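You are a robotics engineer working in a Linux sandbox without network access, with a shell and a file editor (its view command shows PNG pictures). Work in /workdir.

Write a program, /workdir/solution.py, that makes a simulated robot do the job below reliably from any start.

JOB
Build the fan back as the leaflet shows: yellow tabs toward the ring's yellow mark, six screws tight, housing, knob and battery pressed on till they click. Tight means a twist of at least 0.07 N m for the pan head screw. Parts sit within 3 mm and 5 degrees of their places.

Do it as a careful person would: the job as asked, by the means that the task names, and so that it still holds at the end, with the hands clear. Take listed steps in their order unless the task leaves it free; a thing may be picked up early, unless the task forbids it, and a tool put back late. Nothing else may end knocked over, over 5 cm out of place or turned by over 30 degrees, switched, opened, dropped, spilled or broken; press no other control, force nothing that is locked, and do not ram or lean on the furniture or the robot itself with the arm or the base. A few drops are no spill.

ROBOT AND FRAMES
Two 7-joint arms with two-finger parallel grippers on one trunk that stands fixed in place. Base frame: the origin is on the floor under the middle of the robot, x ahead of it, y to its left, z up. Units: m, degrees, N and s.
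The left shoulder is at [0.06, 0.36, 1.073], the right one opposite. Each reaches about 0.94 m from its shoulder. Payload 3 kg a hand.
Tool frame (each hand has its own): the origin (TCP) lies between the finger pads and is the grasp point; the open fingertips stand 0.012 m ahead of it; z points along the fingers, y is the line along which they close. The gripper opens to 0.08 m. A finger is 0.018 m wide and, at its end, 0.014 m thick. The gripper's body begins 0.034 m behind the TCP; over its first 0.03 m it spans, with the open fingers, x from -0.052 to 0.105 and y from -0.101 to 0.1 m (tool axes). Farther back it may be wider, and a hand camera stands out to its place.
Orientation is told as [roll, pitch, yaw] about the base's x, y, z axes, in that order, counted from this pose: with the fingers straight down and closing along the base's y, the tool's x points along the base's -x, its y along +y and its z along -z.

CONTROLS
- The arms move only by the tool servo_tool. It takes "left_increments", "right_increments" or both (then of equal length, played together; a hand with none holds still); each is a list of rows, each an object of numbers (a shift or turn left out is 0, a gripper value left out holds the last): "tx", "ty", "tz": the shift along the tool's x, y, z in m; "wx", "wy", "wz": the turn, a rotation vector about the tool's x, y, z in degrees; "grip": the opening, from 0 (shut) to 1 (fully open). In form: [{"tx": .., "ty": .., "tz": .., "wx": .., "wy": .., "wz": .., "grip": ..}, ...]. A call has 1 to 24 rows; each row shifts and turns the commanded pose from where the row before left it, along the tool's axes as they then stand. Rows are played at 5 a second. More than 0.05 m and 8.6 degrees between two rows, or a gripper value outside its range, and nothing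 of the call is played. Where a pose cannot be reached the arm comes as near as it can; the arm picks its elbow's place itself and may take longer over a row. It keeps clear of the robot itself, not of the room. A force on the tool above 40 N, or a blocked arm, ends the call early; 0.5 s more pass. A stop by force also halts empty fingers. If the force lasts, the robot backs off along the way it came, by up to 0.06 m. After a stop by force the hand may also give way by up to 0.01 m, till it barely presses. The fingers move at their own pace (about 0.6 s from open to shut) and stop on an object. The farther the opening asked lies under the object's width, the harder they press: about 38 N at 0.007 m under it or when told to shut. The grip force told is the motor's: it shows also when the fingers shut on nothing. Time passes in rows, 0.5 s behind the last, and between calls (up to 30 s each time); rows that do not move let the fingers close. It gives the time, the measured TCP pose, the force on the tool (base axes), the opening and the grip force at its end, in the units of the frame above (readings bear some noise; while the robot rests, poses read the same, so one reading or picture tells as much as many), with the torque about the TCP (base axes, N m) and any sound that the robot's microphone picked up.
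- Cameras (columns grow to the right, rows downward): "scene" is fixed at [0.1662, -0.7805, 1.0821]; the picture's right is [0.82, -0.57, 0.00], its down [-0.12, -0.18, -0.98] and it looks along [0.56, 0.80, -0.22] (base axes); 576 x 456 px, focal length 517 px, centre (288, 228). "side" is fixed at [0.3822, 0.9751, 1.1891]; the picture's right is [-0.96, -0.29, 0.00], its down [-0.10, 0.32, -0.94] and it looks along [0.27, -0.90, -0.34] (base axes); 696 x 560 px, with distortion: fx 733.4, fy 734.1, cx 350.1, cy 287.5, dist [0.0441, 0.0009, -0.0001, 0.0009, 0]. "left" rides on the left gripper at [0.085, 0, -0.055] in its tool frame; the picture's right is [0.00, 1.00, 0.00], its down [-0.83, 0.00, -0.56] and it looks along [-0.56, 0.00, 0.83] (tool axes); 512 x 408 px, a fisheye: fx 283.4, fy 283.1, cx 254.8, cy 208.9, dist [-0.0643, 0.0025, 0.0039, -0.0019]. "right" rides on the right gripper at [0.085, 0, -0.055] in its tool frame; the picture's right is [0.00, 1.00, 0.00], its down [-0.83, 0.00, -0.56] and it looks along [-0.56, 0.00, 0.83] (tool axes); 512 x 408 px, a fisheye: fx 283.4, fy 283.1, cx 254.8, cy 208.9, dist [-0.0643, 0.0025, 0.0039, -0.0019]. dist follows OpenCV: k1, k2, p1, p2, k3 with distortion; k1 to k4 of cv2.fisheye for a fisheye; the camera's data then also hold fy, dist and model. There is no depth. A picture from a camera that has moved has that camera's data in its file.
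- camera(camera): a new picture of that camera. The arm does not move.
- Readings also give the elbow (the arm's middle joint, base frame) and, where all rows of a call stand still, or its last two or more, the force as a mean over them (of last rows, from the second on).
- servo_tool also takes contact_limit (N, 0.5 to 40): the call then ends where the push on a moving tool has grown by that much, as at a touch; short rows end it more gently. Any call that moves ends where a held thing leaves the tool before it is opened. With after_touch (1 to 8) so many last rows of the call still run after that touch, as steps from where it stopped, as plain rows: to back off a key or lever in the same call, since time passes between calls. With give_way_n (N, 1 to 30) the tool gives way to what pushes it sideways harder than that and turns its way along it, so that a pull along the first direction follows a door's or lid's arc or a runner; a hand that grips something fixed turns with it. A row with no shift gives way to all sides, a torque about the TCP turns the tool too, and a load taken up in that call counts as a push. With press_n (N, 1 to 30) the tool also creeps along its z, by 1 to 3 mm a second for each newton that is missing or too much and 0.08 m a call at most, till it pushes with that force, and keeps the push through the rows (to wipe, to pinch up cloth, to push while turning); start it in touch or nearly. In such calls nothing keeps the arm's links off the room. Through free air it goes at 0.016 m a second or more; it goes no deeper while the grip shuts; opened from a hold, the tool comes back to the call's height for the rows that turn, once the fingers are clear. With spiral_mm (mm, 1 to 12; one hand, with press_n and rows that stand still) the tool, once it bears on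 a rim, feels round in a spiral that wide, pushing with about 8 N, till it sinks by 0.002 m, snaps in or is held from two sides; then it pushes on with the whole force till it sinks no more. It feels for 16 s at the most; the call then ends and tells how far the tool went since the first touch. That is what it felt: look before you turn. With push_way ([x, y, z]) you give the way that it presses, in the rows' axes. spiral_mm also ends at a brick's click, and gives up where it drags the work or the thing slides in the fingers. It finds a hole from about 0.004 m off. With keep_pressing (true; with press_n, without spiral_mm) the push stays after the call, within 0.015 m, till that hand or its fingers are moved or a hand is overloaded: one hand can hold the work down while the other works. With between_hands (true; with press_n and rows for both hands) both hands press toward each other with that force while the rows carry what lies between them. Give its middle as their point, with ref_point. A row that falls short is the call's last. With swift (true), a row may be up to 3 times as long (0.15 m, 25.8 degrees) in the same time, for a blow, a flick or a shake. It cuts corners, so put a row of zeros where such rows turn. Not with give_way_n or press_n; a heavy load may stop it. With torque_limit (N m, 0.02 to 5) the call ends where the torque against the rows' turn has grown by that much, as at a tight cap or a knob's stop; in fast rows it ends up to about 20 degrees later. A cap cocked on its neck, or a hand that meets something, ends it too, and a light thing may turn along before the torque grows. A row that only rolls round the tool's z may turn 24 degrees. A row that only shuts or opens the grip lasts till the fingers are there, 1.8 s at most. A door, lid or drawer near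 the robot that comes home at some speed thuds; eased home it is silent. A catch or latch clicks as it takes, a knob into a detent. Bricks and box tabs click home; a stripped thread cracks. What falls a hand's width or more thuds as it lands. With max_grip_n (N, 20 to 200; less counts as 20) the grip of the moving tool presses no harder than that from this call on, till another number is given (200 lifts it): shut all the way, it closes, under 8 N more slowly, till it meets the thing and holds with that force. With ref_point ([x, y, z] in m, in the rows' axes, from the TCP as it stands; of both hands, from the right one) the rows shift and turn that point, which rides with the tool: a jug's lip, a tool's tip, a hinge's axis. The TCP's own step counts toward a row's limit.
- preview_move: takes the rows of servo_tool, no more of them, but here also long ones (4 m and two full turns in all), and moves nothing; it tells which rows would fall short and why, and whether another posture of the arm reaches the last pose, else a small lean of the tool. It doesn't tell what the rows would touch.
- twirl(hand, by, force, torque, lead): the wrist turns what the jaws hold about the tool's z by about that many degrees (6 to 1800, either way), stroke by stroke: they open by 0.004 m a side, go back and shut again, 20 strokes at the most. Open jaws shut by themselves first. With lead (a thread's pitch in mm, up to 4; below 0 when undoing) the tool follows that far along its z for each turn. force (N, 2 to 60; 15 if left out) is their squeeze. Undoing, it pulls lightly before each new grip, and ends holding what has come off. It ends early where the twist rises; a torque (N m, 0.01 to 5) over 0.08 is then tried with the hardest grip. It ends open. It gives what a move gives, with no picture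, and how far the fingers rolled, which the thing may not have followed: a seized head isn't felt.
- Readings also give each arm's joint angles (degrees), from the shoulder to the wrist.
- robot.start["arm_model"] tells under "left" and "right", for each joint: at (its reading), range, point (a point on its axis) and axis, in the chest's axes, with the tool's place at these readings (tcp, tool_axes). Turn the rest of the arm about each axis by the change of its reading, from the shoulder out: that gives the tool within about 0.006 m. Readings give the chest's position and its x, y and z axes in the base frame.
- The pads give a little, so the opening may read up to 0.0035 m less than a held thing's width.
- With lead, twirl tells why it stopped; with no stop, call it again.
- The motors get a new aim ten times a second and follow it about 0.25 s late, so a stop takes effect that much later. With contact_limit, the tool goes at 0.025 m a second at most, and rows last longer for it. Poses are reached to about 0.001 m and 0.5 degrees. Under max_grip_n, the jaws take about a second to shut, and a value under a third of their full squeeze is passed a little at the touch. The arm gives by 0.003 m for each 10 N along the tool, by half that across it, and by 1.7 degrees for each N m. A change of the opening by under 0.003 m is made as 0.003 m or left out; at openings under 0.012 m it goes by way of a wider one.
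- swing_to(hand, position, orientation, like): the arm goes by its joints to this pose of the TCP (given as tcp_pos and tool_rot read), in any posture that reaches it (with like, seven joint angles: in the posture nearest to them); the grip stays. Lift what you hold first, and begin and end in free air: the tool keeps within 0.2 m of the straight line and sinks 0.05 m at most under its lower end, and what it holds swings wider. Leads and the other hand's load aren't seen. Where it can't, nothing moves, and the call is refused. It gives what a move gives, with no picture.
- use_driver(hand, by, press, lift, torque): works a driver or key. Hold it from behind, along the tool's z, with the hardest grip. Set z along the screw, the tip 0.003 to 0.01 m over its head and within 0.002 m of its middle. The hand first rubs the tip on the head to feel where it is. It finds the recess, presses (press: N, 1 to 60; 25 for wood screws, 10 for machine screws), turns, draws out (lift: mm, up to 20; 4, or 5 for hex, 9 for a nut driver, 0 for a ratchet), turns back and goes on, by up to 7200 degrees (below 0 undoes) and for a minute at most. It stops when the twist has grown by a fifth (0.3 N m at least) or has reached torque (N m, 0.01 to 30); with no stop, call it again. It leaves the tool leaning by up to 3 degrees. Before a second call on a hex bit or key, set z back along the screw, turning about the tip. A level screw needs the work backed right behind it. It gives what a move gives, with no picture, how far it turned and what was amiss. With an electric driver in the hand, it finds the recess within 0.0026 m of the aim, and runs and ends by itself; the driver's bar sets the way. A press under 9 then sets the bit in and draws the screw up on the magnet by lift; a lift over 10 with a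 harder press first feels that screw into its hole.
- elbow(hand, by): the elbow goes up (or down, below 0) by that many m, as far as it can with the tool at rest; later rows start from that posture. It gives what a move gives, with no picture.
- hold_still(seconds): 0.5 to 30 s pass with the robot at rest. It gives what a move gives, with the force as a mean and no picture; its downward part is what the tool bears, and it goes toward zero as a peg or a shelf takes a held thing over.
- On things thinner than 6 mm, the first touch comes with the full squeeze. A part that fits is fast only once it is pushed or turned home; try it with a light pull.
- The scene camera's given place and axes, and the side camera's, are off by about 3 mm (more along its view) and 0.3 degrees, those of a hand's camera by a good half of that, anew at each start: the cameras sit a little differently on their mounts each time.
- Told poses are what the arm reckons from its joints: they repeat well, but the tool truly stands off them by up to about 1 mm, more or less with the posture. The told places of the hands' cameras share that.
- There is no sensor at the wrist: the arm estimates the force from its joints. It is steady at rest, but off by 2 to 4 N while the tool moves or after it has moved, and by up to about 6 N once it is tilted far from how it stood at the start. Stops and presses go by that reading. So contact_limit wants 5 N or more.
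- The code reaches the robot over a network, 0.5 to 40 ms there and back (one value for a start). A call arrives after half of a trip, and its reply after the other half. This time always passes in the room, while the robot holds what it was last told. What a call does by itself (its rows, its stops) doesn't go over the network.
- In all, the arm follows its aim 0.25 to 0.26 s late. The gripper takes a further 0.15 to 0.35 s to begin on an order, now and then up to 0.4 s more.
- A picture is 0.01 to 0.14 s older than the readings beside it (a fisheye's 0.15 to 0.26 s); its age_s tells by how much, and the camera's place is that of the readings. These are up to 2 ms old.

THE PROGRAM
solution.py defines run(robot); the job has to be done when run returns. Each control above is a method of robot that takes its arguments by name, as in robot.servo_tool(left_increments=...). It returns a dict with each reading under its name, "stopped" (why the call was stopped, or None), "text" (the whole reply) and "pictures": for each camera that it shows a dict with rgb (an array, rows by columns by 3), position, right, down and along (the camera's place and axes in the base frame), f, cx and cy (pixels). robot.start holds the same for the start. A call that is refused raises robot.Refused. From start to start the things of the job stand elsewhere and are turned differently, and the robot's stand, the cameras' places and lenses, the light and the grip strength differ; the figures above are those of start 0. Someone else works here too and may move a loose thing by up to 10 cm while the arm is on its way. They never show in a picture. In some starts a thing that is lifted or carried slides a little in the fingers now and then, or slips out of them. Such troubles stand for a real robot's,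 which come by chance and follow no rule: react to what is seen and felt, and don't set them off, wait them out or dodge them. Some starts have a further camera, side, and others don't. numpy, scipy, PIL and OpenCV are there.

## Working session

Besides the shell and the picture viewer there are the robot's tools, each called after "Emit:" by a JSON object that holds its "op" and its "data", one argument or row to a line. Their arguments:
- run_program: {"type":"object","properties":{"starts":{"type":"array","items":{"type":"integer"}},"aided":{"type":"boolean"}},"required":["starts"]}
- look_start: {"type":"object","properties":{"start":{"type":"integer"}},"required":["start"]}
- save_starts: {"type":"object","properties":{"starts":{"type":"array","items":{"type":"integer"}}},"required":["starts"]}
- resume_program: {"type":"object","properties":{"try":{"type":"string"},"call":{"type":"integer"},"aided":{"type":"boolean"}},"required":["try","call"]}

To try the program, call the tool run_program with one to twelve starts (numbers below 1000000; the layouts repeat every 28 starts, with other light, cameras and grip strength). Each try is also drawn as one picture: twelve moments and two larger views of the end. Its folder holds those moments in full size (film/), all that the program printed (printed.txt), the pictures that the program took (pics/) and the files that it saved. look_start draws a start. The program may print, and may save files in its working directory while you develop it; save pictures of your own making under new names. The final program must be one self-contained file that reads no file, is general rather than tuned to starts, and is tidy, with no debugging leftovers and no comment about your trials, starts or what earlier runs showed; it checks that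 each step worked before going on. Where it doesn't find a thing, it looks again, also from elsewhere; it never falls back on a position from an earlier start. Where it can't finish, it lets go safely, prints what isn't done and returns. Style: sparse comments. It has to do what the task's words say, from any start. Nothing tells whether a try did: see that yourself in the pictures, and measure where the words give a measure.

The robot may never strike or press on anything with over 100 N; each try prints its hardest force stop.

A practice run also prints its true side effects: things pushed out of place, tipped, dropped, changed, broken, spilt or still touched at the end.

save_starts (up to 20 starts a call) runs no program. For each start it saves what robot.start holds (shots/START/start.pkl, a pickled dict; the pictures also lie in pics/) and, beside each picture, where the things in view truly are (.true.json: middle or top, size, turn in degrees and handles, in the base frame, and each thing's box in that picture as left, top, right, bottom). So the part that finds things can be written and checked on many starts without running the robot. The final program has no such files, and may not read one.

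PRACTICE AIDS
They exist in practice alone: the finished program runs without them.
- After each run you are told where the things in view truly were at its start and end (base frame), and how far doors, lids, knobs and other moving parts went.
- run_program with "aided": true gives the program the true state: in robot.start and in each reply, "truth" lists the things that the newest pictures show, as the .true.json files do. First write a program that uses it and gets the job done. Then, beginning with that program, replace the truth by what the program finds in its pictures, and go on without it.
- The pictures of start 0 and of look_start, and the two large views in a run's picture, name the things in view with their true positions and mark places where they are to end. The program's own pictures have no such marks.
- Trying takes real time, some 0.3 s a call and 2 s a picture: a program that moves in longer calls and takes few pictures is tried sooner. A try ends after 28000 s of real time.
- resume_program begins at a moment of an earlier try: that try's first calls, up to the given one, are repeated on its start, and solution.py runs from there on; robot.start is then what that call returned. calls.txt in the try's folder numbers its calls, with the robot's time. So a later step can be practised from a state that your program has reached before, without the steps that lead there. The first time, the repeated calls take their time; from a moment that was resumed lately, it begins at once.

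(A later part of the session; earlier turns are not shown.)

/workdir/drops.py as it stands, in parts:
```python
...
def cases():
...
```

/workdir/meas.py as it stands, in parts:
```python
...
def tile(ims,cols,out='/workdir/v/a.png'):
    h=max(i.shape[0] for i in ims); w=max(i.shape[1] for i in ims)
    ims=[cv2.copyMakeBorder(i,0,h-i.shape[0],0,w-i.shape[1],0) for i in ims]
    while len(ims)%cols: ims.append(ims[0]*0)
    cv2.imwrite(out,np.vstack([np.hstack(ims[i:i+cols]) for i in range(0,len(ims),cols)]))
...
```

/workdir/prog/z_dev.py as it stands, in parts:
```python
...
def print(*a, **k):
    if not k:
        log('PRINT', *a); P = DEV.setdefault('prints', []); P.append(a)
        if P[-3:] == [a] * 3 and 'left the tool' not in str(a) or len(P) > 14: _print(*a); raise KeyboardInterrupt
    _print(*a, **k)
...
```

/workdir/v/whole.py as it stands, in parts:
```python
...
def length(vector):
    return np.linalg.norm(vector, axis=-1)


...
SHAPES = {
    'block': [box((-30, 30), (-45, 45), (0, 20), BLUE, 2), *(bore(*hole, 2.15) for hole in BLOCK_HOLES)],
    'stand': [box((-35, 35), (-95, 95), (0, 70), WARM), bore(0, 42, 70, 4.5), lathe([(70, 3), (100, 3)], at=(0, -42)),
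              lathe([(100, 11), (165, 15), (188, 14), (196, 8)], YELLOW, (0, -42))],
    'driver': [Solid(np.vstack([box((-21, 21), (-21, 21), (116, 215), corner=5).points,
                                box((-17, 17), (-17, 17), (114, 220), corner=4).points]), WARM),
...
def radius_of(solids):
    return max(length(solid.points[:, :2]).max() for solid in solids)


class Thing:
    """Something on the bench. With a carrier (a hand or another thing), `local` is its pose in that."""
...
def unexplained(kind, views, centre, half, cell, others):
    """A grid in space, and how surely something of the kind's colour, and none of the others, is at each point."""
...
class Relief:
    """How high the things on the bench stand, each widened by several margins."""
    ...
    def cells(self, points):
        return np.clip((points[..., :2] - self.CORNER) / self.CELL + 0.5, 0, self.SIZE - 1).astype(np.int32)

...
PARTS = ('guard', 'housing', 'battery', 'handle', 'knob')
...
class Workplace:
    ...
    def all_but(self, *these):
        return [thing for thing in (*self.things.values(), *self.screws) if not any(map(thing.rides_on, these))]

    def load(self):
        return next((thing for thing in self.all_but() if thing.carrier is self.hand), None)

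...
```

```bash
cd /workdir && cat prog/f_job.py
```

```text
# What each part is mounted on, and its pose in that.
SEATS = {
    'guard': ('ring', pose((0, 0, 0.023))), 'handle': ('guard', pose((-0.08, 0, 0.07))),
    'housing': ('guard', pose((0.014, 0, 0.0585))), 'knob': ('housing', pose((-0.036, 0, 0.024))),
    'battery': ('housing', pose((0.021, 0, 0.024))),
}
# The mouths of the screw holes in the guard's frame.
RING_HOLES = [(x, y, 0.0065) for x, y in product((0.0919, -0.0919), repeat=2)]
HANDLE_HOLES = [(-0.07, y, 0.0723) for y in (-0.045, 0.045)]
STANDING_DEPTH, TIGHT_DEPTH = 0.008, 0.012
# The turns of the fan at which the ring's lugs clear the jig's clamps.
FAN_YAWS = (0, 180, 135, -135, 45, -45)


class Job(Workplace):
    def __init__(self, robot):
        super().__init__(robot)
        self.tight, self.mounted, self.just_seen, self.in_doubt = set(), set(), None, True

    def build(self):
        if 'guard' not in self.mounted:
            for _ in BLOCK_HOLES:
                self.attempt(self.stand_screw_ahead)
            self.attempt(self.clear_jig)
        self.attempt(self.mount, 'guard')
        self.fasten(RING_HOLES)
        if 'handle' not in self.mounted:
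            self.attempt(self.present, HANDLE_HOLES)
        self.attempt(self.mount, 'handle')
        self.fasten(HANDLE_HOLES)
        self.attempt(self.turn_fan, 0)
        for name in ('housing', 'knob', 'battery'):
            self.attempt(self.mount, name)

    def left_to_do(self):
        names = [name for name in SEATS if name not in self.mounted]
        return names + [f'{6 - len(self.tight)} of the screws'] * (len(self.tight) < 6)

    def attempt(self, step, *arguments):
        """Does a step. After a setback it gets the hand free and looks at everything anew before it tries again."""
        for _ in range(8):
            try:
                if self.in_doubt:
                    self.recover()
                    self.survey()
                    self.in_doubt = False
                note('step', step.__name__, arguments)
                return step(*arguments)
            except Setback as setback:
                print(f'{step.__name__}: {setback}')
                self.in_doubt = True
        raise GiveUp(f'{step.__name__} keeps failing')

    def recover(self):
        """Gets the hand clear and empty."""
        hand, load = self.hand, self.load()
        if load is not None and hand.width < hand.grasp.widths[0]:
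            load.put(load.pose)
            load = None
        if load is None:
            hand.grip(hand.width + 0.01)
        with suppress(Setback):
            hand.lift(0.03)
        if load is not None:
            self.put_away(load)

    def withdraw(self):
        """Parks the hands. What cannot be put away is set down on the spot."""
        with suppress(Setback):
            self.recover()
        with suppress(Setback):
            if self.load() is not None:
                self.hand.probe(BENCH + 0.015, 0.005, 9)
                self.let_go(self.load(), self.load().pose)
        for hand in self.hands.values():
            with suppress(Setback):
                self.park(hand)

    # Taking and leaving things

    def next_move(self, candidates, goals):
        """A thing to move, a plan for it, and whether that plan takes one of the candidates to a goal."""
        ranked = sorted(((thing, self.direct(thing, goals)) for thing in candidates),
                        key=lambda pair: min(pair[1].cost, 9) + apart(pair[0].pose, goals[0]))
        for thing, direct in ranked:
            if direct.cost > 5 and thing.carrier is None and thing.kind != 'driver':
                other, detour = self.shifting(thing, goals)
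                if detour.cost + 2.5 < direct.cost:
                    return other, detour, False
            if direct.hand:
                return thing, direct, True
        raise NoGrasp(f'no grasp suits the {candidates[0].kind}')

    def shifting(self, thing, goals, later=()):
        """The thing, or first one that is in its way, and a plan to lay that down elsewhere."""
        room = Thing('room', pose((*thing.place[:2], BENCH)), [lathe([(0, 120), (20, 120)])])
        for other in self.blockers(thing):
            detour = self.detour(other, later=[room, Thing('guard', self.fan_pose(0))])
            if detour.hand:
                return other, detour
        return thing, self.detour(thing, goals, later)

    def fetch(self, candidates, goals):
        """Takes one of the candidates in a grasp that suits a goal, shifting things on the mat first if need be."""
        for _ in range(12):
            thing, plan, straight = self.next_move(candidates, goals)
            note('plan', thing, plan, straight)
            if self.pick_up(thing, plan):
                if straight:
                    return thing
                self.set_down(thing, plan.goal)
        raise Setback(f'the {candidates[0].kind} never came to lie well')

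    def clear_jig(self):
        """Moves away what would be hard to take with the guard on the ring."""
        guard = Thing('guard', self.fan_pose(0))
        for thing in self.loose_parts()[1:] + self.loose_screws():
            for _ in range(8):
                later = self.takings(thing, [*self.all_but(thing), guard])[0].cost
                if later < 2.5 or later <= self.takings(thing, self.all_but(thing))[0].cost + 1.5:
                    break
                other, plan = self.shifting(thing, None, [guard])
                note('plan', other, plan, False)
                if plan.hand is None:
                    break
                if self.pick_up(other, plan):
                    self.set_down(other, plan.goal)

    def pick_up(self, thing, plan):
        """False if the last look shows that the plan no longer holds."""
        hand, grasp = plan.hand, plan.grasp
        self.use(hand)
        planned, on_floor = thing.pose @ grasp.before, thing in self.loose_screws()
        if thing.kind == 'driver':
            self.update(self['stand'], self.look(apply(thing.pose, (0, 0, 0.22)), planned, 0.06))
            thing.put(levelled(self['stand'].pose @ DRIVER_SEAT, thing.place[2]))
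        elif self.just_seen != (thing, self.link.reply['clock']):
            self.confirm(self['guard'] if thing.carrier is self['guard'] else thing, planned)
            self.just_seen = thing, self.link.reply['clock']
        tool = thing.pose @ grasp.before
        if apart(tool, planned) > 0.012 or angle_between(tool, planned) > 20 or np.isinf(
                Relief(self.all_but(thing)).rate(hand, tool[None], grasp.opening)[0]):
            return False
        hand.grip(grasp.opening)
        self.descend(shifted(tool, UP * 0.002 * on_floor))
        if on_floor:
            hand.probe(tool[2, 3] - 0.0025, 0.001, 5)
            hand.follow(at_height(hand.aim, hand.pose[2, 3] + 0.0002))
        hand.grip(0)
        note('gripped', thing, grasp)
        if not grasp.widths[0] < hand.width < grasp.widths[1]:
            hand.misses.append(tool)
            raise Setback(f'the grasp on the {thing.kind} failed')
        carrier, thing.carrier = thing.carrier, hand
        thing.local, hand.grasp = inverse(grasp.after), grasp
        self.lift_off(thing, 0.075 if thing.kind == 'driver' else 0.02, carrier)
        if thing.kind == 'handle':
            self.sight_swing(thing)
        return True

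    def sight_swing(self, handle):
        """The handle's round bar may roll between the pads as they shut."""
        bar = handle.pose[:3, 1]
        frame, score = fit(handle.solids, handle.pose, [self.hand.picture()],
                           [(0, 0, 0, *bar * 28), (*bar * 0.004, 0, 0, 0), (*UP * 0.003, 0, 0, 0)], pivot=(-0.011, 0, 0.039))
        note('swing', handle, frame, score)
        if score > 0.42 and angle_between(frame, handle.pose) > 5:
            handle.put(frame, self.hand)

    def lift_off(self, thing, by, carrier=None):
        hand, height = self.hand, self.hand.aim[2, 3]
        if hand.probe(height + by, 0.005, 20):
            hand.probe(height, 0.005, 35)
            self.let_go(thing, thing.pose, carrier)
            raise Setback(f'the {thing.kind} is stuck')
        self.check_hold()

    def confirm(self, thing, near):
        carrier = thing.carrier
        if not self.observe(thing, near) or thing.carrier is not carrier:
            if thing.carrier is self['block']:
                self.screws.remove(thing)
            raise Setback(f'the {thing.kind} is not where it should be')

    def check_hold(self):
        if self.hand.width < self.hand.grasp.widths[0]:
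            raise Setback(f'the {self.load().kind} slipped out')

    def placing_costs(self, thing, goals):
        return Relief(self.all_but(thing)).rate(self.hand, goals @ inverse(thing.local), release_of(self.hand.grasp))

    def choose(self, thing, goals):
        """The index of the goal that suits the grasp on the thing best."""
        costs = self.placing_costs(thing, goals)
        if np.isinf(costs.min()):
            raise Setback(f'the {thing.kind} cannot be taken to its place')
        return np.argmin(costs + angle_between(goals, thing.pose) / 400)

    def bring(self, thing, goal, gap):
        size = radius_of(thing.solids) / 2
        self.descend(shifted(goal @ inverse(thing.local), UP * gap), apply(thing.local, [(size, 0, 0), (-size, 0, 0)]))
        self.check_hold()
        note('brought', thing, goal)

    def sink(self, thing, goal, beyond=0.002):
        """Lowers a held thing till it touches; tells how far it stays above the goal."""
        self.hand.probe((goal @ inverse(thing.local))[2, 3] - beyond, {'screw': 0.0012, 'driver': 0.003}.get(thing.kind, 0.002))
        note('sunk', thing, goal)
        return (thing.pose - goal)[2, 3]

    def dabs(self, thing, goal, play, lift, tries):
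        """Lowers a held thing at spot after spot round the goal, the likeliest first; yields how far it stays above it."""
        spots = plane_points(goal[:3, 3], (7 * play, 7 * play), play / 3, 0)[..., :2].reshape(-1, 2)
        odds = np.exp(-length(spots - goal[:2, 3]) / play)
        self.bring(thing, goal, lift)
        for _ in range(tries):
            yield self.sink(thing, goal, 0.0045)
            odds *= 1 - 0.97 * np.exp(-(length(spots - thing.place[:2]) / (1.3 * play)) ** 4)
            above = shifted(self.hand.aim, UP * max(lift - (thing.pose - goal)[2, 3], 0.002))
            self.hand.follow(above, shifted(above, np.append(spots[odds.argmax()] - thing.place[:2], 0)), pace=0.015)
        raise Setback(f'the {thing.kind} does not go into its place')

    def feel_in(self, thing, goal, force, spiral):
        """Pushes a held thing down, feeling round for the way in; tells how far it stays above the goal."""
        self.hand.press(force, spiral_mm=spiral)
        note('felt', thing, goal)
        return (thing.pose - goal)[2, 3]

    def let_go(self, thing, frame, carrier=None):
        self.check_hold()
        self.hand.grip(release_of(self.hand.grasp))
        thing.put(frame, carrier)
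        self.hand.lift(0.045 if thing.kind == 'driver' else 0.025, 0.012)

    def set_down(self, thing, goal):
        self.bring(thing, goal, 0.008)
        if all(self.sink(thing, goal, -0.0008 if thing.kind == 'screw' else 0.006) > 0.012 for _ in range(2)):
            raise Setback(f'the {thing.kind} does not reach the mat')
        self.let_go(thing, goal)

    def put_away(self, thing):
        if thing.kind == 'driver':
            return self.return_driver()
        if self['ring'].rides_on(thing):
            return self.lower_fan(min(FAN_YAWS, key=lambda yaw: angle_between(self.fan_pose(yaw), thing.pose)))
        relief = Relief(self.all_but(thing))
        for places in self.free_places(thing, relief):
            held = places if attitude(thing.kind, thing.local) == thing.kind else np.array(
                [pinch((*place[:2, 3] * 1000, BENCH * 1000 + 9), yaw_of(place), 20) @ thing.local for place in places])
            costs = relief.rate(self.hand, held @ inverse(thing.local), release_of(self.hand.grasp))
            if costs.min() < 4:
                self.bring(thing, held[costs.argmin()], 0.004)
                self.sink(thing, held[costs.argmin()], 0.012)
                return self.let_go(thing, places[costs.argmin()])
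        raise Setback(f'there is no room for the {thing.kind}')

    # Screws

    def stand_screw(self):
        """Stands a loose screw in the block, where it can be taken by its head."""
        block = self['block']
        holes = [np.array(hole) / 1000 for hole in BLOCK_HOLES]
        holes = [hole for hole in holes
                 if all(length((screw.local[:3, 3] - hole)[:2]) > 0.01 for screw in self.screws if screw.carrier is block)]
        seats = np.vstack([any_yaw(pose(hole - UP * 0.0035), 20) for hole in holes])
        screw = self.fetch(self.loose_screws(), block.pose @ seats)
        seat = seats[self.choose(screw, block.pose @ seats)]
        self.update(block, self.look(apply(block.pose, seat[:3, 3]), block.pose @ seat @ inverse(screw.local), 0.13))
        self.insert(screw, block, seat, 0.0035)
        self.confirm(screw, self.hand.aim)

    def stand_screw_ahead(self):
        with suppress(NoGrasp):
            if self.loose_screws():
                self.stand_screw()

    def rake(self, screw):
        """Draws a screw out of a corner that the hand does not fit into, with the tip of the driver."""
        driver, relief = self['driver'], Relief(self.all_but(screw))
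        neck = apply(screw.pose, (0, 0, 0.011)) * (1, 1, 0) + UP * (top_of(self.support_of(screw)) + 0.001)
        strokes = neck + any_yaw(np.eye(4))[:, None, :3, 0] * np.linspace(-0.01, 0.035, 10)[:, None]
        room = ndimage.distance_transform_edt(relief.layers[0] < neck[2] + 0.045)[tuple(relief.cells(strokes[:, -1]).T)]
        stroke = strokes[np.argmax(room * (relief.gaps(strokes)[1] > 0))]
        goals = any_yaw(pose(stroke[0]))
        self.fetch([driver], goals)
        goal = goals[self.choose(driver, goals)]
        self.bring(driver, goal, 0.012)
        self.sink(driver, goal, 0.004)
        self.hand.lift(0.001)
        if self.hand.slide(shifted(self.hand.aim, stroke[-1] - stroke[0]), 0.002, 6):
            self.hand.aim = self.hand.pose
        self.hand.lift(0.03)
        self.return_driver()
        self.survey()

    def insert(self, screw, base, seat, depth):
        goal, rim, slack = base.pose @ seat, depth, 0.001 + depth / 7
        for height in self.dabs(screw, goal, 0.0007, depth + 0.0025, 45):
            rim = max(rim, min(height, depth + 0.002))
            if slack < height < rim - 0.0012:
                self.feel_in(screw, goal, 5, 1.5)
                height = self.sink(screw, goal, 0.0045)
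            if height < -0.0033 and base.kind == 'guard':
                raise Setback('the screw went down beside its hole')
            if height < slack:
                return self.let_go(screw, shifted(goal, UP * (depth - STANDING_DEPTH)), base)

    def hole_seats(self, hole):
        return any_yaw(pose(hole - UP * 0.007))

    def seat_screw(self, hole, via):
        """Puts a screw into the hole. If it is far from the block, the hands pass it on in the hole `via`."""
        guard, seats = self['guard'], self.hole_seats(hole)
        if hole in self.seated:
            return
        self.stand_screw_ahead()
        if via and via not in self.seated:
            self.seat_screw(via, None)
        elif not via and not self.ready_screws():
            self.rake(self.loose_screws()[0])
            self.stand_screw()
        if via and self.direct(self.seated[via], guard.pose @ seats).hand is None:
            return
        screw = self.fetch([self.seated[via]] if via else self.ready_screws(), guard.pose @ seats)
        seat = seats[self.choose(screw, guard.pose @ seats)]
        self.sight_hole(hole, self.look(apply(guard.pose, hole), guard.pose @ seat @ inverse(screw.local), 0.16))
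        self.insert(screw, guard, seat, 0.007)

    def ready_screws(self):
        return [screw for screw in self.screws if screw.carrier is self['block']]

    @property
    def seated(self):
        return {hole: screw for hole in RING_HOLES + HANDLE_HOLES for screw in self.screws
                if screw.carrier is self['guard'] and length(screw.local[:2, 3] - hole[:2]) < 0.01}

    def driver_goals(self, guard_pose, hole):
        return any_yaw(pose(apply(guard_pose, hole) + UP * 0.005))

    def within_reach(self, holes, guard_pose):
        """The holes that can be served with the guard in that pose: the cost, and the hole to pass the screw on in."""
        guard = self['guard']
        actual, guard.local = guard.local, inverse(guard.carrier.pose) @ guard_pose
        relief, guard.local = Relief(self.all_but(self['driver'], *self.screws)), actual
        sources = np.array([self['block'].pose @ pose((0, 0, 0.012))] + [guard_pose @ pose(hole - UP * 0.008) for hole in holes])
        seating = np.array([[plan.cost for plan in self.plan(sources, guard_pose @ self.hole_seats(hole),
                                                             GRASPS['standing screw'], relief)] for hole in holes])
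        seating[:, 1:] += seating[:, 0] + 1.5
        driving = [self.plan(self['driver'].pose[None], self.driver_goals(guard_pose, hole), GRASPS['driver'], relief)[0].cost
                   for hole in holes]
        note('reach', yaw_of(guard_pose), seating.min(1), driving)
        return {hole: (costs.min() + cost, [None, *holes][costs.argmin()])
                for hole, costs, cost in zip(holes, seating, driving) if costs.min() < 10 and cost < 6}

    def fasten(self, holes):
        for _ in range(8):
            holes = [hole for hole in holes if hole not in self.tight]
            if not holes:
                return
            near = self.attempt(self.present, holes)
            for hole in sorted(near, key=lambda hole: near[hole] is None):
                self.attempt(self.seat_screw, hole, near[hole])
            for hole in near:
                self.attempt(self.tighten, hole)
            self.attempt(self.return_driver)
        raise GiveUp('a screw does not stay in its hole')

    def tighten(self, hole):
        driver, guard = self['driver'], self['guard']
        if hole not in self.seated:
            return
        if driver.carrier is not None and self.placing_costs(driver, self.driver_goals(guard.pose, hole)).min() > 4:
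            self.return_driver()
        if driver.carrier is None:
            self.fetch([driver], self.driver_goals(guard.pose, hole))
        hand, choice = self.hand, self.choose(driver, self.driver_goals(guard.pose, hole))
        self.bring(driver, self.driver_goals(guard.pose, hole)[choice], 0.016)
        view = hand.picture()
        self.update(driver, view)
        self.sight_hole(hole, view)
        head = self.find_recess(self.seated[hole], self.driver_goals(guard.pose, hole)[choice])
        clicked = any('click' in hand.press(14, 8)['text'] for _ in range(5) if driver.place[2] > head - 0.0088)
        note('driven', driver, self.driver_goals(guard.pose, hole)[choice])
        home = driver.place[2] < apply(guard.pose, hole)[2] + 0.005 or driver.place[2] < head - 0.006
        askew = (apply(guard.pose, hole) - driver.place) * (1, 1, 0)
        if clicked and length(askew) > 0.003:
            driver.put(shifted(driver.pose, askew * 0.8), hand)
        self.draw_out()
        if not (clicked and home):
            raise Setback('the screw is not tight')
        self.seated[hole].local = pose(hole - UP * TIGHT_DEPTH)
        self.tight.add(hole)
        self['ring'].put(guard.pose @ inverse(SEATS['guard'][1]), guard)

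    def sight_hole(self, hole, view):
        """Corrects the fan's pose from the view, most closely at that hole."""
        guard, handle = self['guard'], self['handle']
        seen = self.update(guard, view)
        solids = guard.solids + [solid.moved(handle.local) for solid in handle.solids if handle.carrier is guard]
        others = [thing for thing in self.all_but(handle) if thing is not guard]
        frame, score = fit(solids, guard.pose, [view], sliding(0.0025), others, hole, 0.03)
        note('update', guard, view, frame, score, others)
        if score > 0.55:
            guard.put(frame, guard.carrier)
        elif not seen:
            raise Setback('a screw hole is not to be seen')

    def find_recess(self, screw, goal):
        """Dabs at a screw's head until the bit sinks into the recess; tells the height of the head."""
        hand, driver = self.hand, self['driver']
        places = plane_points(goal[:3, 3], (0.012, 0.012), 0.0005, 0)[..., :2].reshape(-1, 2)
        hand.follow(shifted(goal @ inverse(driver.local), UP * 0.012))
        target, dabs = goal[:2, 3] + 0.003 * hand.aim[:2, 1], []
        tip = driver.place
        for _ in range(24):
            hand.follow(shifted(hand.aim, np.append(target - tip[:2], 0)))
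            touched = hand.probe((goal @ inverse(driver.local))[2, 3] - 0.0035, 0.0015, 5)
            tip = driver.place
            note('dab', np.round((tip - goal[:3, 3]) * 1000, 1), touched)
            dabs.append((tip[:2], tip[2] if touched else 0))
            head, odds = max(BENCH, *(height for _, height in dabs)), np.exp(-length(places - goal[:2, 3]) / 0.0012)
            if head < goal[2, 3] - 0.002:
                if len(dabs) == 6:
                    self.screws.remove(screw)
                    raise Setback('there is no screw in the hole')
                head = goal[2, 3] + 0.0047
            elif 0.0011 < head - dabs[-1][1] < 0.0036:
                return head
            for place, height in dabs:
                nearest, farthest = [(1.3, 5.6), (0, 1.3), (5, 99)][np.digitize(head - height, (0.0011, 0.0036))]
                odds[np.abs(length(places - place) * 2000 - nearest - farthest) > farthest - nearest] *= 0.03
            target = places[ndimage.gaussian_filter(odds.reshape(49, 49), 1.5).argmax()]
            hand.lift(max(head, goal[2, 3] + 0.005) + 0.004 - tip[2])
        raise Setback('the bit did not find the recess')

    def draw_out(self):
        """Eases the twist off the bit, or else it would lift the fan."""
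        hand, tip, down = self.hand, self['driver'].place, self.hand.aim[2, 3]
        for _ in range(4):
            hand.lift(0.006)
            for _ in range(4):
                hand.follow(swivelled(hand.aim, tip, UP * np.copysign(5, hand.reading('wrist_torque')[2] + 0.2)))
                if abs(hand.reading('wrist_torque')[2]) < 0.3:
                    break
            before = hand.picture()
            hand.follow(*(shifted(swivelled(hand.aim, tip, UP * (step % 2 * 2)), UP * 0.0025 * step) for step in range(1, 9)))
            if not rose_with_bit(before, hand.picture()):
                return
            hand.probe(down - 0.002)
        raise GiveUp('the bit sticks in a screw')

    def return_driver(self):
        driver, goal = self['driver'], self['stand'].pose @ DRIVER_SEAT
        if driver.carrier is not None:
            next(height for height in self.dabs(driver, goal, 0.002, 0.068, 24) if height < 0.022)
            self.let_go(driver, goal)

    # The fan and its parts

    def fan_pose(self, yaw):
        return self['jig'].pose @ flat((0, 0, 0.012), yaw) @ SEATS['guard'][1]

    def present(self, holes):
        """Turns the fan in its jig if that brings more of the holes within reach; tells which are."""
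        near = self.within_reach(holes, self['guard'].pose)
        if self.tight and sum(cost < 7 for cost, _ in near.values()) < len(holes):
            yaw = max(FAN_YAWS, key=lambda yaw: sum(30 - cost for cost, _ in self.within_reach(holes, self.fan_pose(yaw)).values()))
            self.turn_fan(yaw)
            near = self.within_reach(holes, self['guard'].pose)
        if not near:
            raise GiveUp('a screw hole is out of reach')
        limit = 7 if len(near) == len(holes) and max(cost for cost, _ in near.values()) < 7 else 4
        easiest = sorted(near, key=lambda hole: near[hole][0])[:2]
        return {hole: via for hole, (cost, via) in near.items() if cost < limit or hole in easiest}

    def turn_fan(self, yaw):
        guard, goal = self['guard'], self.fan_pose(yaw)
        if angle_between(goal, guard.pose) > 20:
            choices = [grasp for grasp in GRASPS['guard'] if 'handle' not in self.mounted or grasp.before[0, 0] > 0.5]
            plan = self.plan(guard.pose[None], goal[None], choices, Relief(self.all_but(guard)))[0]
            note('plan', guard, plan, True)
            if plan.hand is None or not self.pick_up(guard, plan):
                raise Setback('no grasp suits the fan')
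            self.lower_fan(yaw)

    def lower_fan(self, yaw):
        guard, goal = self['guard'], self.fan_pose(yaw)
        self.nestle(guard, goal, 0.022)
        self.let_go(guard, goal, self['jig'])
        self.observe(guard, self.hand.aim)

    def nestle(self, thing, goal, lift):
        for height in self.dabs(thing, goal, 0.0022, lift, 7):
            if height > 0.0018:
                self.feel_in(thing, goal, 6, 3)
                height = self.sink(thing, goal)
            if height < 0.0018:
                return

    def mount(self, name):
        if name in self.mounted:
            return
        part, base, seat = self[name], self[SEATS[name][0]], SEATS[name][1]
        seats = any_yaw(seat) if name == 'knob' else seat[None]
        if name == 'guard':
            self.sight_ring()
        self.fetch([part], base.pose @ seats)
        seat = seats[self.choose(part, base.pose @ seats)]
        if name != 'guard':
            tool = base.pose @ seat @ inverse(part.local)
            self.update(base, self.look(tool[:3, 3], tool, 0.13))
        goal = base.pose @ seat
        if name in ('guard', 'handle'):
            self.nestle(part, goal, 0.012)
        else:
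            self.snap_on(part, goal)
        self.let_go(part, goal, self['jig'] if name == 'guard' else base)
        seen = self.observe(part, flat(self.hand.aim[:3, 3], tool_angles(self.hand.aim)[2]) @ pose(axes=FINGERS_DOWN))
        if name != 'guard':
            part.local = seat
        if not seen and name in ('guard', 'handle'):
            part.put(part.pose)
            raise Setback(f'the {name} did not stay in its place')
        self.mounted.add(name)

    def snap_on(self, part, goal):
        self.bring(part, goal, 0.019 if part.kind == 'housing' else 0.012)
        self.link.sounds = ''
        self.sink(part, goal, 0)
        for _ in range(4):
            if (part.pose - goal)[2, 3] > 0.004:
                self.feel_in(part, goal, 28, 4)
            else:
                self.hand.press(30, 10)
                note('felt', part, goal)
            if 'snap' in self.link.sounds:
                return
        raise Setback(f'the {part.kind} did not click')


def run(robot):
    job = Job(robot)
    try:
        job.build()
    except GiveUp as reason:
        print(f'Stopped, since {reason}. Not done: {", ".join(job.left_to_do())}.')
    job.withdraw()
```

```bash
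cd /workdir && cat prog/z_dev.py; cat build.py; cat lib.py; cat drops.py; cat t42.py; cat exp/drops.py
```

```text
import pickle, base64, zlib, sys, traceback, time
DEV = {'job': None, 'log': open('log.txt', 'w'), 'views': [], 'states': [], 'events': [], 'calls': 0, 'truth': {}}
NAMES = {'control housing': 'housing', 'domed wire guard': 'guard', 'electric cross screwdriver': 'driver', 'pan head screw': 'screw', 'ribbed speed knob': 'knob', 'short carry handle': 'handle', 'small battery': 'battery', 'rim ring': 'ring'}
MID = {'housing': .0165, 'guard': .037, 'driver': .153, 'screw': .009, 'knob': .0085, 'handle': .023, 'battery': .022, 'ring': .016}
def mm(v): return (np.asarray(v) * 1000).round(1).tolist()
def log(*a):
    print('%d %.0f' % (DEV['calls'], DEV['job'].link.reply['clock']), *a, file=DEV['log'], flush=True)
def err(thing, frame=None):
    frame = thing.pose if frame is None else frame; T = DEV['job'].link.reply.get('truth', [])
    if thing.kind == 'driver':
        return ['tiperr %s ax %s' % (mm(np.array(t['pivot']) - frame[:3, 3]), t['axis'][:2] + [t['now']]) for t in T if t['name'].endswith('shaft')]
    c = apply(frame, (0, 0, MID.get(thing.kind, 0))); T = [t for t in T if NAMES.get(t['name']) == thing.kind]
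    if not T: return ''
    t = min(T, key=lambda t: length(t['centre'] - c))
    return 'err %s yaw %.1f tilt %s' % (mm(t['centre'] - c), 0 if thing.kind in ('screw', 'knob') else wrap(t.get('yaw', 0) - yaw_of(frame)), t.get('tilt'))
def state(J):
    ref = lambda c: None if c is None else c.side if isinstance(c, Hand) else c.kind
    return dict(things=[(t.kind, t.local, ref(t.carrier)) for t in J.all_but()], foreign=J.foreign, hand=J.hand.side,
                hands={k: (h.aim, h.lens_shift, tuple(h.grasp) if h.grasp else None) for k, h in J.hands.items()}, calls=DEV['calls'],
                sets={k: set(v) for k, v in vars(J).items() if isinstance(v, set)}, start={k: v for k, v in J.link.reply.items() if k != 'pictures'})
def restore(J, s):
    L = [Thing(k, l, [] if k == 'backdrop' else None) for k, l, _ in s['things']]
    J.things = {t.kind: t for t in L if t.kind != 'screw'}; J.screws = [t for t in L if t.kind == 'screw']
    for t, (_, _, c) in zip(L, s['things']): t.carrier = {**J.hands, **J.things}.get(c)
    J.floor = plane_points(J['jig'].place, (0.45, 0.7), 0.005, BENCH); J.foreign = s['foreign']
    J['backdrop'].solids = backdrop(J.floor, J.foreign, J['jig'].place[0] + 0.16)
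    J.in_doubt = False; J.hand = J.hands[s['hand']]; vars(J).update({k: set(v) for k, v in s['sets'].items()})
    for k, (a, l, g) in s['hands'].items(): h = J.hands[k]; h.aim, h.lens_shift, h.grasp = a, l, g and Grasp(*g)
def note(what, *a):
    J = DEV['job']; h = J.hand
    if what == 'step':
        log('STEP', *a); DEV['states'].append({**state(J), 'step': a})
        if a[0] == STOP: raise KeyboardInterrupt
    elif what == 'plan': log(' plan', attitude(a[0].kind, a[0].pose), mm(a[0].place), a[1].hand and a[1].hand.side, '%.1f' % a[1].cost, 'direct' if a[2] else 'detour', a[1].hand and tool_angles(a[0].pose @ a[1].grasp.before).round())
    elif what == 'update':
        log('  see', a[0].kind, 'v%d' % a[1].number, '%.2f' % a[3], *([] if a[2] is None else [mm(a[2][:3, 3] - a[0].place), '%.1f' % wrap(yaw_of(a[2]) - yaw_of(a[0].pose)), err(a[0], a[2])]), DEV.pop('fit', ''))
        DEV['events'].append(dict(what=what, index=(J.all_but() + [a[0]]).index(a[0]), view=a[1].number, frame=a[2], score=a[3], **state(J)))
    elif what == 'picture': DEV['events'].append(dict(what=a[0], view=a[1].number, **state(J))); log('  picture', a[0], a[1].number)
    elif what == 'gripped': log('  gripped w %.1f' % (h.width * 1000), 'z %.1f' % ((h.pose - a[0].pose @ a[1].before)[2, 3] * 1000), err(a[0], h.pose @ inverse(a[1].after)))
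    elif what in ('brought', 'sunk', 'felt', 'driven'):
        log('  ' + what, mm(a[0].place - a[1][:3, 3]), 'F', h.reading('contact_force').round().tolist(), h.reading('wrist_torque').round(2).tolist() if what == 'driven' else '', 'w %.1f' % (h.width * 1000), err(a[0]), tool_angles(h.pose).round() if what == 'brought' else '')
    elif what == 'swing': log('  handle swing %.2f' % a[2], '%.0f' % angle_between(a[1], a[0].pose), 'now tilt %.0f' % np.degrees(np.arccos(a[1][2, 2])), err(a[0], a[1]))
    elif what == 'swinging': DEV['swing'] = J.link.reply['clock'], np.abs(h.reading('joint angles') - a[0]).max()
    elif what == 'swung':
        t = J.link.reply['clock'] - DEV['swing'][0] - DEV['think']
        if t > 2.0 + DEV['swing'][1] / 40: log('  slow swing %.1f s for %.0f' % (t, DEV['swing'][1]))
        d = h.reading('joint angles') - a[1]
        if np.abs(d).max() > 6 or apart(h.pose, a[0]) > .003: log('  swung off', d.round(), mm(apart(h.pose, a[0])))
    elif what == 'route':
        if len(a[0]) > 2: log('  route via', len(a[0]) - 2)
    elif what == 'screws': log('  screws', [(round(float(s), 2), *([] if f is None else [attitude('screw', f)[0], *(apply(f, (0, 0, .009))[:2] * 1000).round().astype(int).tolist()])) for f, s in a[0]])
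    elif what == 'screw fit': DEV['fit'] = [float(x) for x in a[0]]
    else: log(' ', what, *[np.round(x, 1).tolist() if what == 'reach' else x for x in a])
_call, _picture, _init, _run, _print = Link.call, Hand.picture, Job.__init__, run, print
def call(self, name, **k):
    DEV['calls'] += 1; DEV['think'] = time.process_time() - DEV.get('cpu', 0); r = _call(self, name, **k); DEV['cpu'] = time.process_time()
    for t in r.get('truth', []): DEV['truth'][t['name']] = t
    x = [l for l in r['text'].split('\n') if 'heard' in l or 'reach' in l or 'stopped' in l and 'as much as was asked' not in l]
    if x: log('   !', ' / '.join(x).replace('; the commanded pose is now the measured one', '')[:170])
    return r
def picture(self):
    v = _picture(self); v.number = len(DEV['views'])
    DEV['views'].append(dict(pictures={self.side: self.link.reply['pictures'][self.side]}, opening=v.opening, shift=self.lens_shift, truth=self.link.reply.get('truth', [])))
    return v
def init(self, robot):
    s = RESUME and pickle.loads(zlib.decompress(base64.b64decode(RESUME)))
    if s: robot.start.update({**s['start'], **robot.start})
    _init(self, robot); DEV['job'] = self
    if s: restore(self, s); DEV['calls'] = s['calls']
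def print(*a, **k):
    if not k:
        log('PRINT', *a); P = DEV.setdefault('prints', []); P.append(a)
        if P[-3:] == [a] * 3 and 'left the tool' not in str(a) or len(P) > 14: _print(*a); raise KeyboardInterrupt
    _print(*a, **k)
Link.call, Hand.picture, Job.__init__ = call, picture, init
def run(robot):
    t = time.process_time()
    try: _run(robot)
    except KeyboardInterrupt: pass
    except Exception: print(traceback.format_exc()[-900:])
    log('END cpu %.0f' % (time.process_time() - t)); DEV['states'].append({**state(DEV['job']), 'step': ('end',)})
    pickle.dump({k: DEV[k] for k in ('states', 'events', 'truth')}, open('states.pkl', 'wb'))
    for v in DEV['views']:
        for p in v['pictures'].values(): p['rgb'] = cv2.imencode('.jpg', np.ascontiguousarray(p['rgb']), [1, 97, cv2.IMWRITE_JPEG_SAMPLING_FACTOR, cv2.IMWRITE_JPEG_SAMPLING_FACTOR_444])[1]
    pickle.dump(DEV['views'], open('views.pkl', 'wb'))
"""build.py final | dev [stop=STEP] [resume=RUNDIR:CALL]"""
import sys, glob, re, pickle, base64, zlib
src=''.join(open(f).read() for f in sorted(glob.glob('/workdir/prog/[a-y]_*.py')))
o=dict(a.split('=') for a in sys.argv[2:])
if sys.argv[1]=='final':
    src=''.join(l for l in src.splitlines(True) if not l.lstrip().startswith('note('))
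else:
    res=None
    if 'resume' in o:
        d,c=o['resume'].split(':'); s=[s for s in pickle.load(open(glob.glob(f'/workdir/runs/{d}/states.pkl')[0],'rb'))['states'] if s['calls']==int(c)][0]
        res=base64.b64encode(zlib.compress(pickle.dumps(s))).decode()
    src+=f'\nSTOP={o.get("stop")!r}\nRESUME={res!r}\n'+open('/workdir/prog/z_dev.py').read()
if 'exp' in o: src+=open('/workdir/exp/'+o['exp']+'.py').read()
compile(src,'s','exec'); open('/workdir/solution.py','w').write(src); print(len(src.splitlines()),'lines')
import glob, pickle, time, sys
_src = ''.join(open(f).read() for f in sorted(glob.glob('/workdir/prog/[a-y]_*.py')))
open('/workdir/v/whole.py', 'w').write(_src)
exec(compile(_src, '/workdir/v/whole.py', 'exec'))
def view_of(o, side=None, shift=np.zeros(3)):
    side = side or [k for k in o['pictures']][0]
    v = View(o['pictures'][side], o.get('opening', .08), o.get('shift', shift[side] if isinstance(shift, dict) else shift)); v.side = side
    return v
NAMES = {'control housing': 'housing', 'domed wire guard': 'guard', 'electric cross screwdriver': 'driver', 'pan head screw': 'screw', 'ribbed speed knob': 'knob', 'short carry handle': 'handle', 'small battery': 'battery', 'rim ring': 'ring'}
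def truths(P):
    d = {}
    for o in P:
        for t in o['truth']:
            if t['name'] in NAMES: d[(t['name'], tuple(t['centre']))] = t
    out = {}
    for t in d.values(): out.setdefault(NAMES[t['name']], []).append(t)
    return out
SURVEYS = sorted(glob.glob('/workdir/runs/0[12][09]_*/survey.pkl'))
def tile(ims, cols, out='/workdir/v/a.png'):
    h = max(i.shape[0] for i in ims); w = max(i.shape[1] for i in ims)
    ims = [cv2.copyMakeBorder(i, 0, h - i.shape[0], 0, w - i.shape[1], 0) for i in ims]
    while len(ims) % cols: ims.append(ims[0] * 0)
    cv2.imwrite(out, np.vstack([np.hstack(ims[i:i + cols]) for i in range(0, len(ims), cols)]))
def overlay(v, px, size=380, label='', pad=12):
    lo, hi = px.min(0) - pad, px.max(0) + pad; c = (lo + hi) / 2; s = size / (hi - lo).max()
    M = np.array([[s, 0, size / 2 - s * c[0]], [0, s, size / 2 - s * c[1]]])
    im = cv2.warpAffine((255 * (v.rgb[:, :, ::-1] / 255) ** .75).astype(np.uint8), M, (size, size), flags=cv2.INTER_CUBIC)
    for p in (px - c) * s + size / 2: cv2.circle(im, (int(p[0] * 16), int(p[1] * 16)), 10, (0, 0, 255), -1, cv2.LINE_AA, 4)
    cv2.putText(im, label, (3, 14), 0, .45, (255, 0, 255), 1)
    return im
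NOTES = []
def note(*a): NOTES.append(a)

exec(''.join(open('/workdir/prog/z_dev.py').read().split('def restore')[1].split('def note')[0].join(['def restore',''])))
def load_views(d):
    V=pickle.load(open(glob.glob(f'/workdir/runs/{d}/views.pkl')[-1],'rb'))
    for v in V:
        for p in v['pictures'].values(): p['rgb']=cv2.imdecode(p['rgb'],1)
    sh=shifts(d.split('start')[1])
    for v in V: v['shift']=sh[list(v['pictures'])[0]]
    return V
@lru_cache
def shifts(n):
    for f in sorted(glob.glob(f'/workdir/runs/*_start{n}/log.txt')):
        if open(f).read(4000).count('find ring'):
            V=pickle.load(open(f.replace('log.txt','views.pkl'),'rb'))[:4]
            for v in V:
                for p in v['pictures'].values(): p['rgb']=cv2.imdecode(p['rgb'],1)
            return {list(v['pictures'])[0]:lens_shift(view_of({**v,'shift':np.zeros(3)})) for v in V}
def load_states(d): return pickle.load(open(sorted(glob.glob(f'/workdir/runs/{d}/states.pkl'))[-1],'rb'))
def job_of(s):
    import types
    J=Job(types.SimpleNamespace(start=s['start'])); restore(J,s); return J
from lib import *
import re
def cases():
    for d in sorted(glob.glob('/workdir/runs/041_*')):
        d=d.split('/')[-1]; L=open(f'/workdir/runs/{d}/log.txt').read()
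        m=re.search(r' views (\d+)',L)
        if not m: continue
        n=int(m.group(1)); V=load_views(d); C=[(m.group(1),int(m.group(2))) for m in re.finditer(r' close (\w+) (\d+)',L)]
        S=load_states(d); T={NAMES[k]:t for k,t in S['truth'].items() if k in NAMES}
        close={name:[view_of(o) for o in V[k:e]] for (name,k),e in zip(C,[k for _,k in C[1:]]+[len(V)])}
        yield d,job_of(S['states'][-1]),[view_of(o) for o in V[n:n+15]],close,T
if __name__=='__main__':
    ims=[]
    for d,J,views,close,T in cases():
        for name,vs in close.items():
            t=T[name]
            if (t['tilt']>3 or t['centre'][2]>.78) and t['centre'][2]>.7 and vs:
                v=vs[min(1,len(vs)-1)]; ims.append(overlay(v,v.pixel(np.array([t['centre']])),200,'%s %d'%(d[9:],t['tilt']),35 if name=='knob' else 80))
    tile(ims,7)
from drops import *
ims=[]
for d,J,views,close,T in cases():
    P=pickle.load(open(f'v/fallen{d[9:]}.pkl','rb')); out=[]
    for name in PARTS[1:]:
        c=np.array(T[name]['centre'])
        if c[2]<.7: continue
        others=[t for t in J.all_but() if t.kind not in PARTS[1:]]+[Thing(k,f) for k,f in P.items() if k!=name]
        t0=time.time(); g,F=unexplained(name,views,J['jig'].place,(.45,.7),.005,others)
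        A=ndimage.gaussian_filter((F>.65).any(0)*1.*~J.foreign,radius_of(SHAPES[name])/.01); B=A.copy(); r=[]
        for _ in range(3):
            k=np.unravel_index(A.argmax(),A.shape); p=g[0][k]; r.append('%.2f/%d'%(A[k],length((p-c)[:2])*1000)); A[length(g[0]-p)<.07]=0
        out.append(name[:3]+' '+' '.join(r[:2]))
        if name=='handle': ims.append(cv2.cvtColor(np.uint8(F.max(0)*255).T[::-1,::-1],8))
    print(d[9:],' | '.join(out),'%.0fs'%(time.time()-t0))
tile(ims,5)

def build(self):
    self.attempt(self.mount, 'guard')
    guard = self['guard']; rng = np.random.default_rng(int(guard.place[0] * 1e7))
    def drop(name):
        part = self[name]; plan = self.takings(part, self.all_but(part))[0]
        if not plan.hand or not self.pick_up(part, plan): return
        wild = rng.random() < .55; t = rng.uniform(.1, .5) if wild else rng.uniform(.3, 1)
        p = part.place + (guard.place - part.place) * t; p[2] = BENCH + .13 + .06 * t + rng.uniform(0, .03)
        tools = np.array([pose(p + UP * up, tool_axes(y, 44 if wild else tool_angles(self.hand.pose)[1], 0)) for y in range(0, 360, 30) for up in (0, .03)])
        c = Relief(self.all_but(part)).rate(self.hand, tools, 0.08) + rng.uniform(0, .5, len(tools))
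        self.travel(tools[c.argmin()]); log('drop', name, wild, round(t, 2))
        self.hand.grip(0.08); del self.things[name]
    for name in ('handle', 'housing', 'battery', 'knob'):
        try: drop(name)
        except Setback as e:
            log('PRINT', e); self.hand.grip(.08); self.things.pop(name, None); self.hand.lift(.06)
    self.things['lid'] = Thing('backdrop', pose((*guard.place[:2], BENCH)), [box((-300, 300), (-500, 200), (0, 60))])
    middle = self['jig'].place[:2]; log('views', len(DEV['views']))
    for stop in PART_SEARCH[0] + PART_SEARCH[1]: self.overlook(middle, *stop)
    for n, t in list(DEV['truth'].items()):
        if NAMES.get(n) in ('handle', 'housing', 'battery', 'knob'):
            spot = Thing('knob', pose(t['centre'])); near = self.nearest_hand(spot); log('close', NAMES[n], len(DEV['views']), t['centre'], t['yaw'], t['tilt'])
            for yaw in (-80, 0, 80):
                with suppress(Setback): self.look(spot.place, pose(spot.place, tool_axes(tool_angles(near)[2] + yaw, 10)), 0.19)
    del self.things['lid']; raise KeyboardInterrupt
Job.build = build
```

```bash
cd /workdir && export OMP_NUM_THREADS=1 OPENBLAS_NUM_THREADS=1 && cat t36.py && python t36.py | tail -40; cat ed.py; cat t40.py
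```

```text
import re,glob,sys,collections
G=collections.Counter(); S=collections.defaultdict(list); T=collections.Counter()
for f in sorted(glob.glob('runs/0[2-9]*/log.txt')):
    L=open(f).read().split('\n'); g=None; out=[]; gs=collections.Counter()
    for i,l in enumerate(L):
        if ' plan ' in l: p=re.search(r'plan (.*?) \[',l).group(1)
        if 'gripped' in l: g=l; gs[p]+=1
        if '!' in l and 'left the tool' in l:
            out.append(p); S[p].append('%s:%s+%ds w%s'%(f.split('/')[1].replace('_start','/'),l.split()[0],int(l.split()[1])-int(g.split()[1]),g.split()[4]))
    G+=gs
    if out: T+=gs
for k in G: print(k,G[k],T[k],len(S[k]),S[k] if k!='lying screw' else '')
lying screw 571 226 27 
inverted screw 9 2 0 []
guard 154 38 2 ['040/146:645+2s w35.9', '041/18:91+5s w43.7']
standing screw 209 74 6 ['033/6:524+2s w7.8', '036/103:1268+3s w7.6', '037/127:733+8s w7.7', '037/130:654+8s w8.0', '040/144:656+20s w7.9', '040/154:708+9s w7.8']
driver 99 26 0 []
handle 44 11 0 []
housing 25 11 3 ['040/152:1085+75s w64.4', '040/154:1143+10s w64.4', '040/156:1453+3s w55.6']
knob 22 10 1 ['033/6:1242+3s w22.8']
battery 21 8 1 ['040/146:1388+3s w51.0']
import glob
def rep(old,new,count=1):
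    hits=[f for f in glob.glob('/workdir/prog/*.py') if old in open(f).read()]
    assert len(hits)==1,(hits,old[:80]); s=open(hits[0]).read(); assert count==0 or s.count(old)==count,(s.count(old),old[:80])
    open(hits[0],'w').write(s.replace(old,new))
def fn(head,new):
    """replace the def/class that starts with `head` (incl. indent)"""
    hits=[f for f in glob.glob('/workdir/prog/[a-y]*.py') if '\n'+head in open(f).read()]
    assert len(hits)==1,(hits,head); L=open(hits[0]).read().split('\n')
    i=[k for k,l in enumerate(L) if l.startswith(head)]; assert len(i)==1,head; i=i[0]; ind=len(head)-len(head.lstrip()); j=i+1
    while j<len(L) and (not L[j].strip() or len(L[j])-len(L[j].lstrip())>ind): j+=1
    e=j
    while not L[e-1].strip(): e-=1
    L[i:(e if new else j)]=new.strip('\n').split('\n') if new else []
    open(hits[0],'w').write('\n'.join(L).rstrip('\n')+'\n')
from drops import *
rng=np.random.default_rng(0); ims=[]
for n,(d,J,views,close,T) in enumerate(cases()):
    if n%2!=int(sys.argv[1]): continue
    for name in PARTS[1:]:
        vs=close.get(name); t=T[name]; c=np.array(t['centre'])
        if c[2]<.7 or not vs or name in J.things: continue
        t0=time.time(); NOTES.clear()
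        f=find_fallen(name,views,vs,c+(.008,-.006,0),J.all_but(),rng)
        tl=lambda f:int(np.degrees(np.arccos(np.clip(f[2,2],-1,1))))
        R=sorted([(q,s,k,tl(g)) for _,_,g,s,k,q in NOTES],reverse=True); R=R[:1]+[r for r in R if abs(r[3]-R[0][3])>40][:1]
        print(d[9:],name,'tilt',t['tilt'],None if f is None else (tl(f),((c-apply(f,middle_of(name)))*1000).round().astype(int).tolist()),' '.join('%.1f:%.2f/%d/t%d'%r for r in R),'%.0fs'%(time.time()-t0),flush=True)
        if f is not None: J.things[name]=Thing(name,f)
    pickle.dump({k:J[k].pose for k in PARTS[1:] if k in J.things},open(f'v/fallen{d[9:]}.pkl','wb'))
```

```bash
cd /workdir && ./lg 040_start146 630 720 | cut -c1-200 | head -50; ./lg 041_start18 80 130 | cut -c1-200 | head -30
```

```text
634 see ring v75 .76 [0 -.2 0] .1 err [-1.2 0 0] yaw -.1 
634 plan guard [670.9 420.7 750] left 0 direct [0 0 66]
638 see guard v76 .58 [.3 .2 0] 0 err [-.2 -.9 0] yaw -.2 
644 gripped w 35.9 z 0 err [-1.1 -1 0] yaw -.1 
645 ! stopped in row 5 (left hand): the held thing left the tool
645 PRINT mount: stopped in row 5 (left hand): the held thing left the tool
684 STEP mount ('guard',)
692 see ring v85 .75 [-.5 0 0] -.4 err [-.7 .1 0] yaw .3 
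692 plan guard [671.3 420.9 750] left 0 direct [0 0 66]
696 see guard v86 .60 [.5 .1 0] 0 err [-.8 0 0] 
703 gripped w 35.9 z .1 err [-.9 -1.5 -.1] yaw .1 
712 brought [.2 .5 11.8] F [2 1 -2] w 35.9 err [-.9 .6 .2] yaw .2 tilt 1 [0 0 -90]
713 sunk [1.2 -.2 -.1] F [2 3 1] w 35.9 err [-.6 .1 .1] yaw .2 
719 see guard v87 .57 [.6 .2 0] -.1 err [-.3 -.2 0] yaw .4 
719 STEP present ([(0.0919 .0919 .0065) (0.0919 -.0919 .0065) (-.0919 .0919 .0065) (-.0919 -.0919 .0065)],)
719 reach -90.4 [inf 1 1.9 2.3] [.6 .6 inf .6]
719 STEP seat_screw ((0.0919 -.0919 .0065) None)
719 plan standing screw [660.2 -106.7 762] left 1.5 direct [0 0 60]
82 see guard v17 .62 [-.2 -1.8 0] .2 err [.2 1.2 0] yaw .2 
88 gripped w 43.7 z .3 err [.2 .6 -.3] yaw .5 
91 ! stopped (left hand): the held thing left the tool
91 PRINT mount: stopped (left hand): the held thing left the tool
128 STEP mount ('guard',)
129 swung off [9 0 -9 0 0 0 0] 1.3
```

```bash
cd /workdir && export OMP_NUM_THREADS=1 OPENBLAS_NUM_THREADS=1 && cp -r prog keep/prog_041 && cat > t42.py <<'E'
from drops import *
ims=[]
for d,J,views,close,T in cases():
    P=pickle.load(open(f'v/fallen{d[9:]}.pkl','rb')); out=[]
    for name in PARTS[1:]:
        c=np.array(T[name]['centre'])
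        if c[2]<.7: continue
        others=[t for t in J.all_but() if t.kind not in PARTS[1:]]+[Thing(k,f) for k,f in P.items() if k!=name]
        t0=time.time(); g,F=unexplained(name,views,J['jig'].place+(.04,0,0),(.245,.56),.005,others)
        R=Relief(others); low=g[...,2]<R.layers[1][tuple(np.moveaxis(R.cells(g[0]),-1,0))]+.02
        M=ndimage.grey_opening((F*low).max(0),2)**3
        A=ndimage.gaussian_filter(M,radius_of(SHAPES[name])/.015); r=[]
        for _ in range(3):
            k=np.unravel_index(A.argmax(),A.shape); p=g[0][k]; r.append('%.2f/%d'%(A[k],length((p-c)[:2])*1000)); A[length(g[0]-p)<.07]=0
        out.append(name[:3]+' '+' '.join(r[:2]))
        if name=='handle': ims.append(cv2.cvtColor(np.uint8(M*255).T[::-1,::-1],8))
    print(d[9:],' | '.join(out),'%.0fs'%(time.time()-t0))
tile(ims,3)
E
python t42.py
```

```text
1 hou 0.45/9 0.05/62 | bat 0.55/10 0.00/62 | han 0.16/44 0.11/47 | kno 0.46/3 0.00/604 1s
11 hou 0.51/15 0.22/55 | bat 0.55/8 0.01/353 | han 0.19/29 0.17/42 | kno 0.56/1 0.00/72 1s
13 hou 0.61/7 0.13/235 | bat 0.64/4 0.25/338 | han 0.14/45 0.11/45 1s
15 hou 0.53/19 0.26/52 | bat 0.66/2 0.01/238 | han 0.16/32 0.13/39 | kno 0.63/1 0.00/403 1s
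17 hou 0.67/2 0.15/70 | bat 0.69/1 0.01/261 | han 0.22/20 0.11/53 | kno 0.74/0 0.00/384 1s
18 hou 0.65/8 0.18/62 | bat 0.54/7 0.07/370 | han 0.15/37 0.14/38 | kno 0.47/0 0.00/724 1s
19 hou 0.62/2 0.15/69 | bat 0.58/4 0.04/165 | han 0.19/30 0.12/41 | kno 0.22/2 0.00/290 1s
3 hou 0.42/27 0.20/210 | bat 0.65/2 0.30/298 | han 0.21/27 0.15/44 | kno 0.62/0 0.00/76 1s
5 hou 0.62/5 0.17/66 | bat 0.19/8 0.12/338 | han 0.23/27 0.12/43 | kno 0.62/1 0.00/284 1s
```

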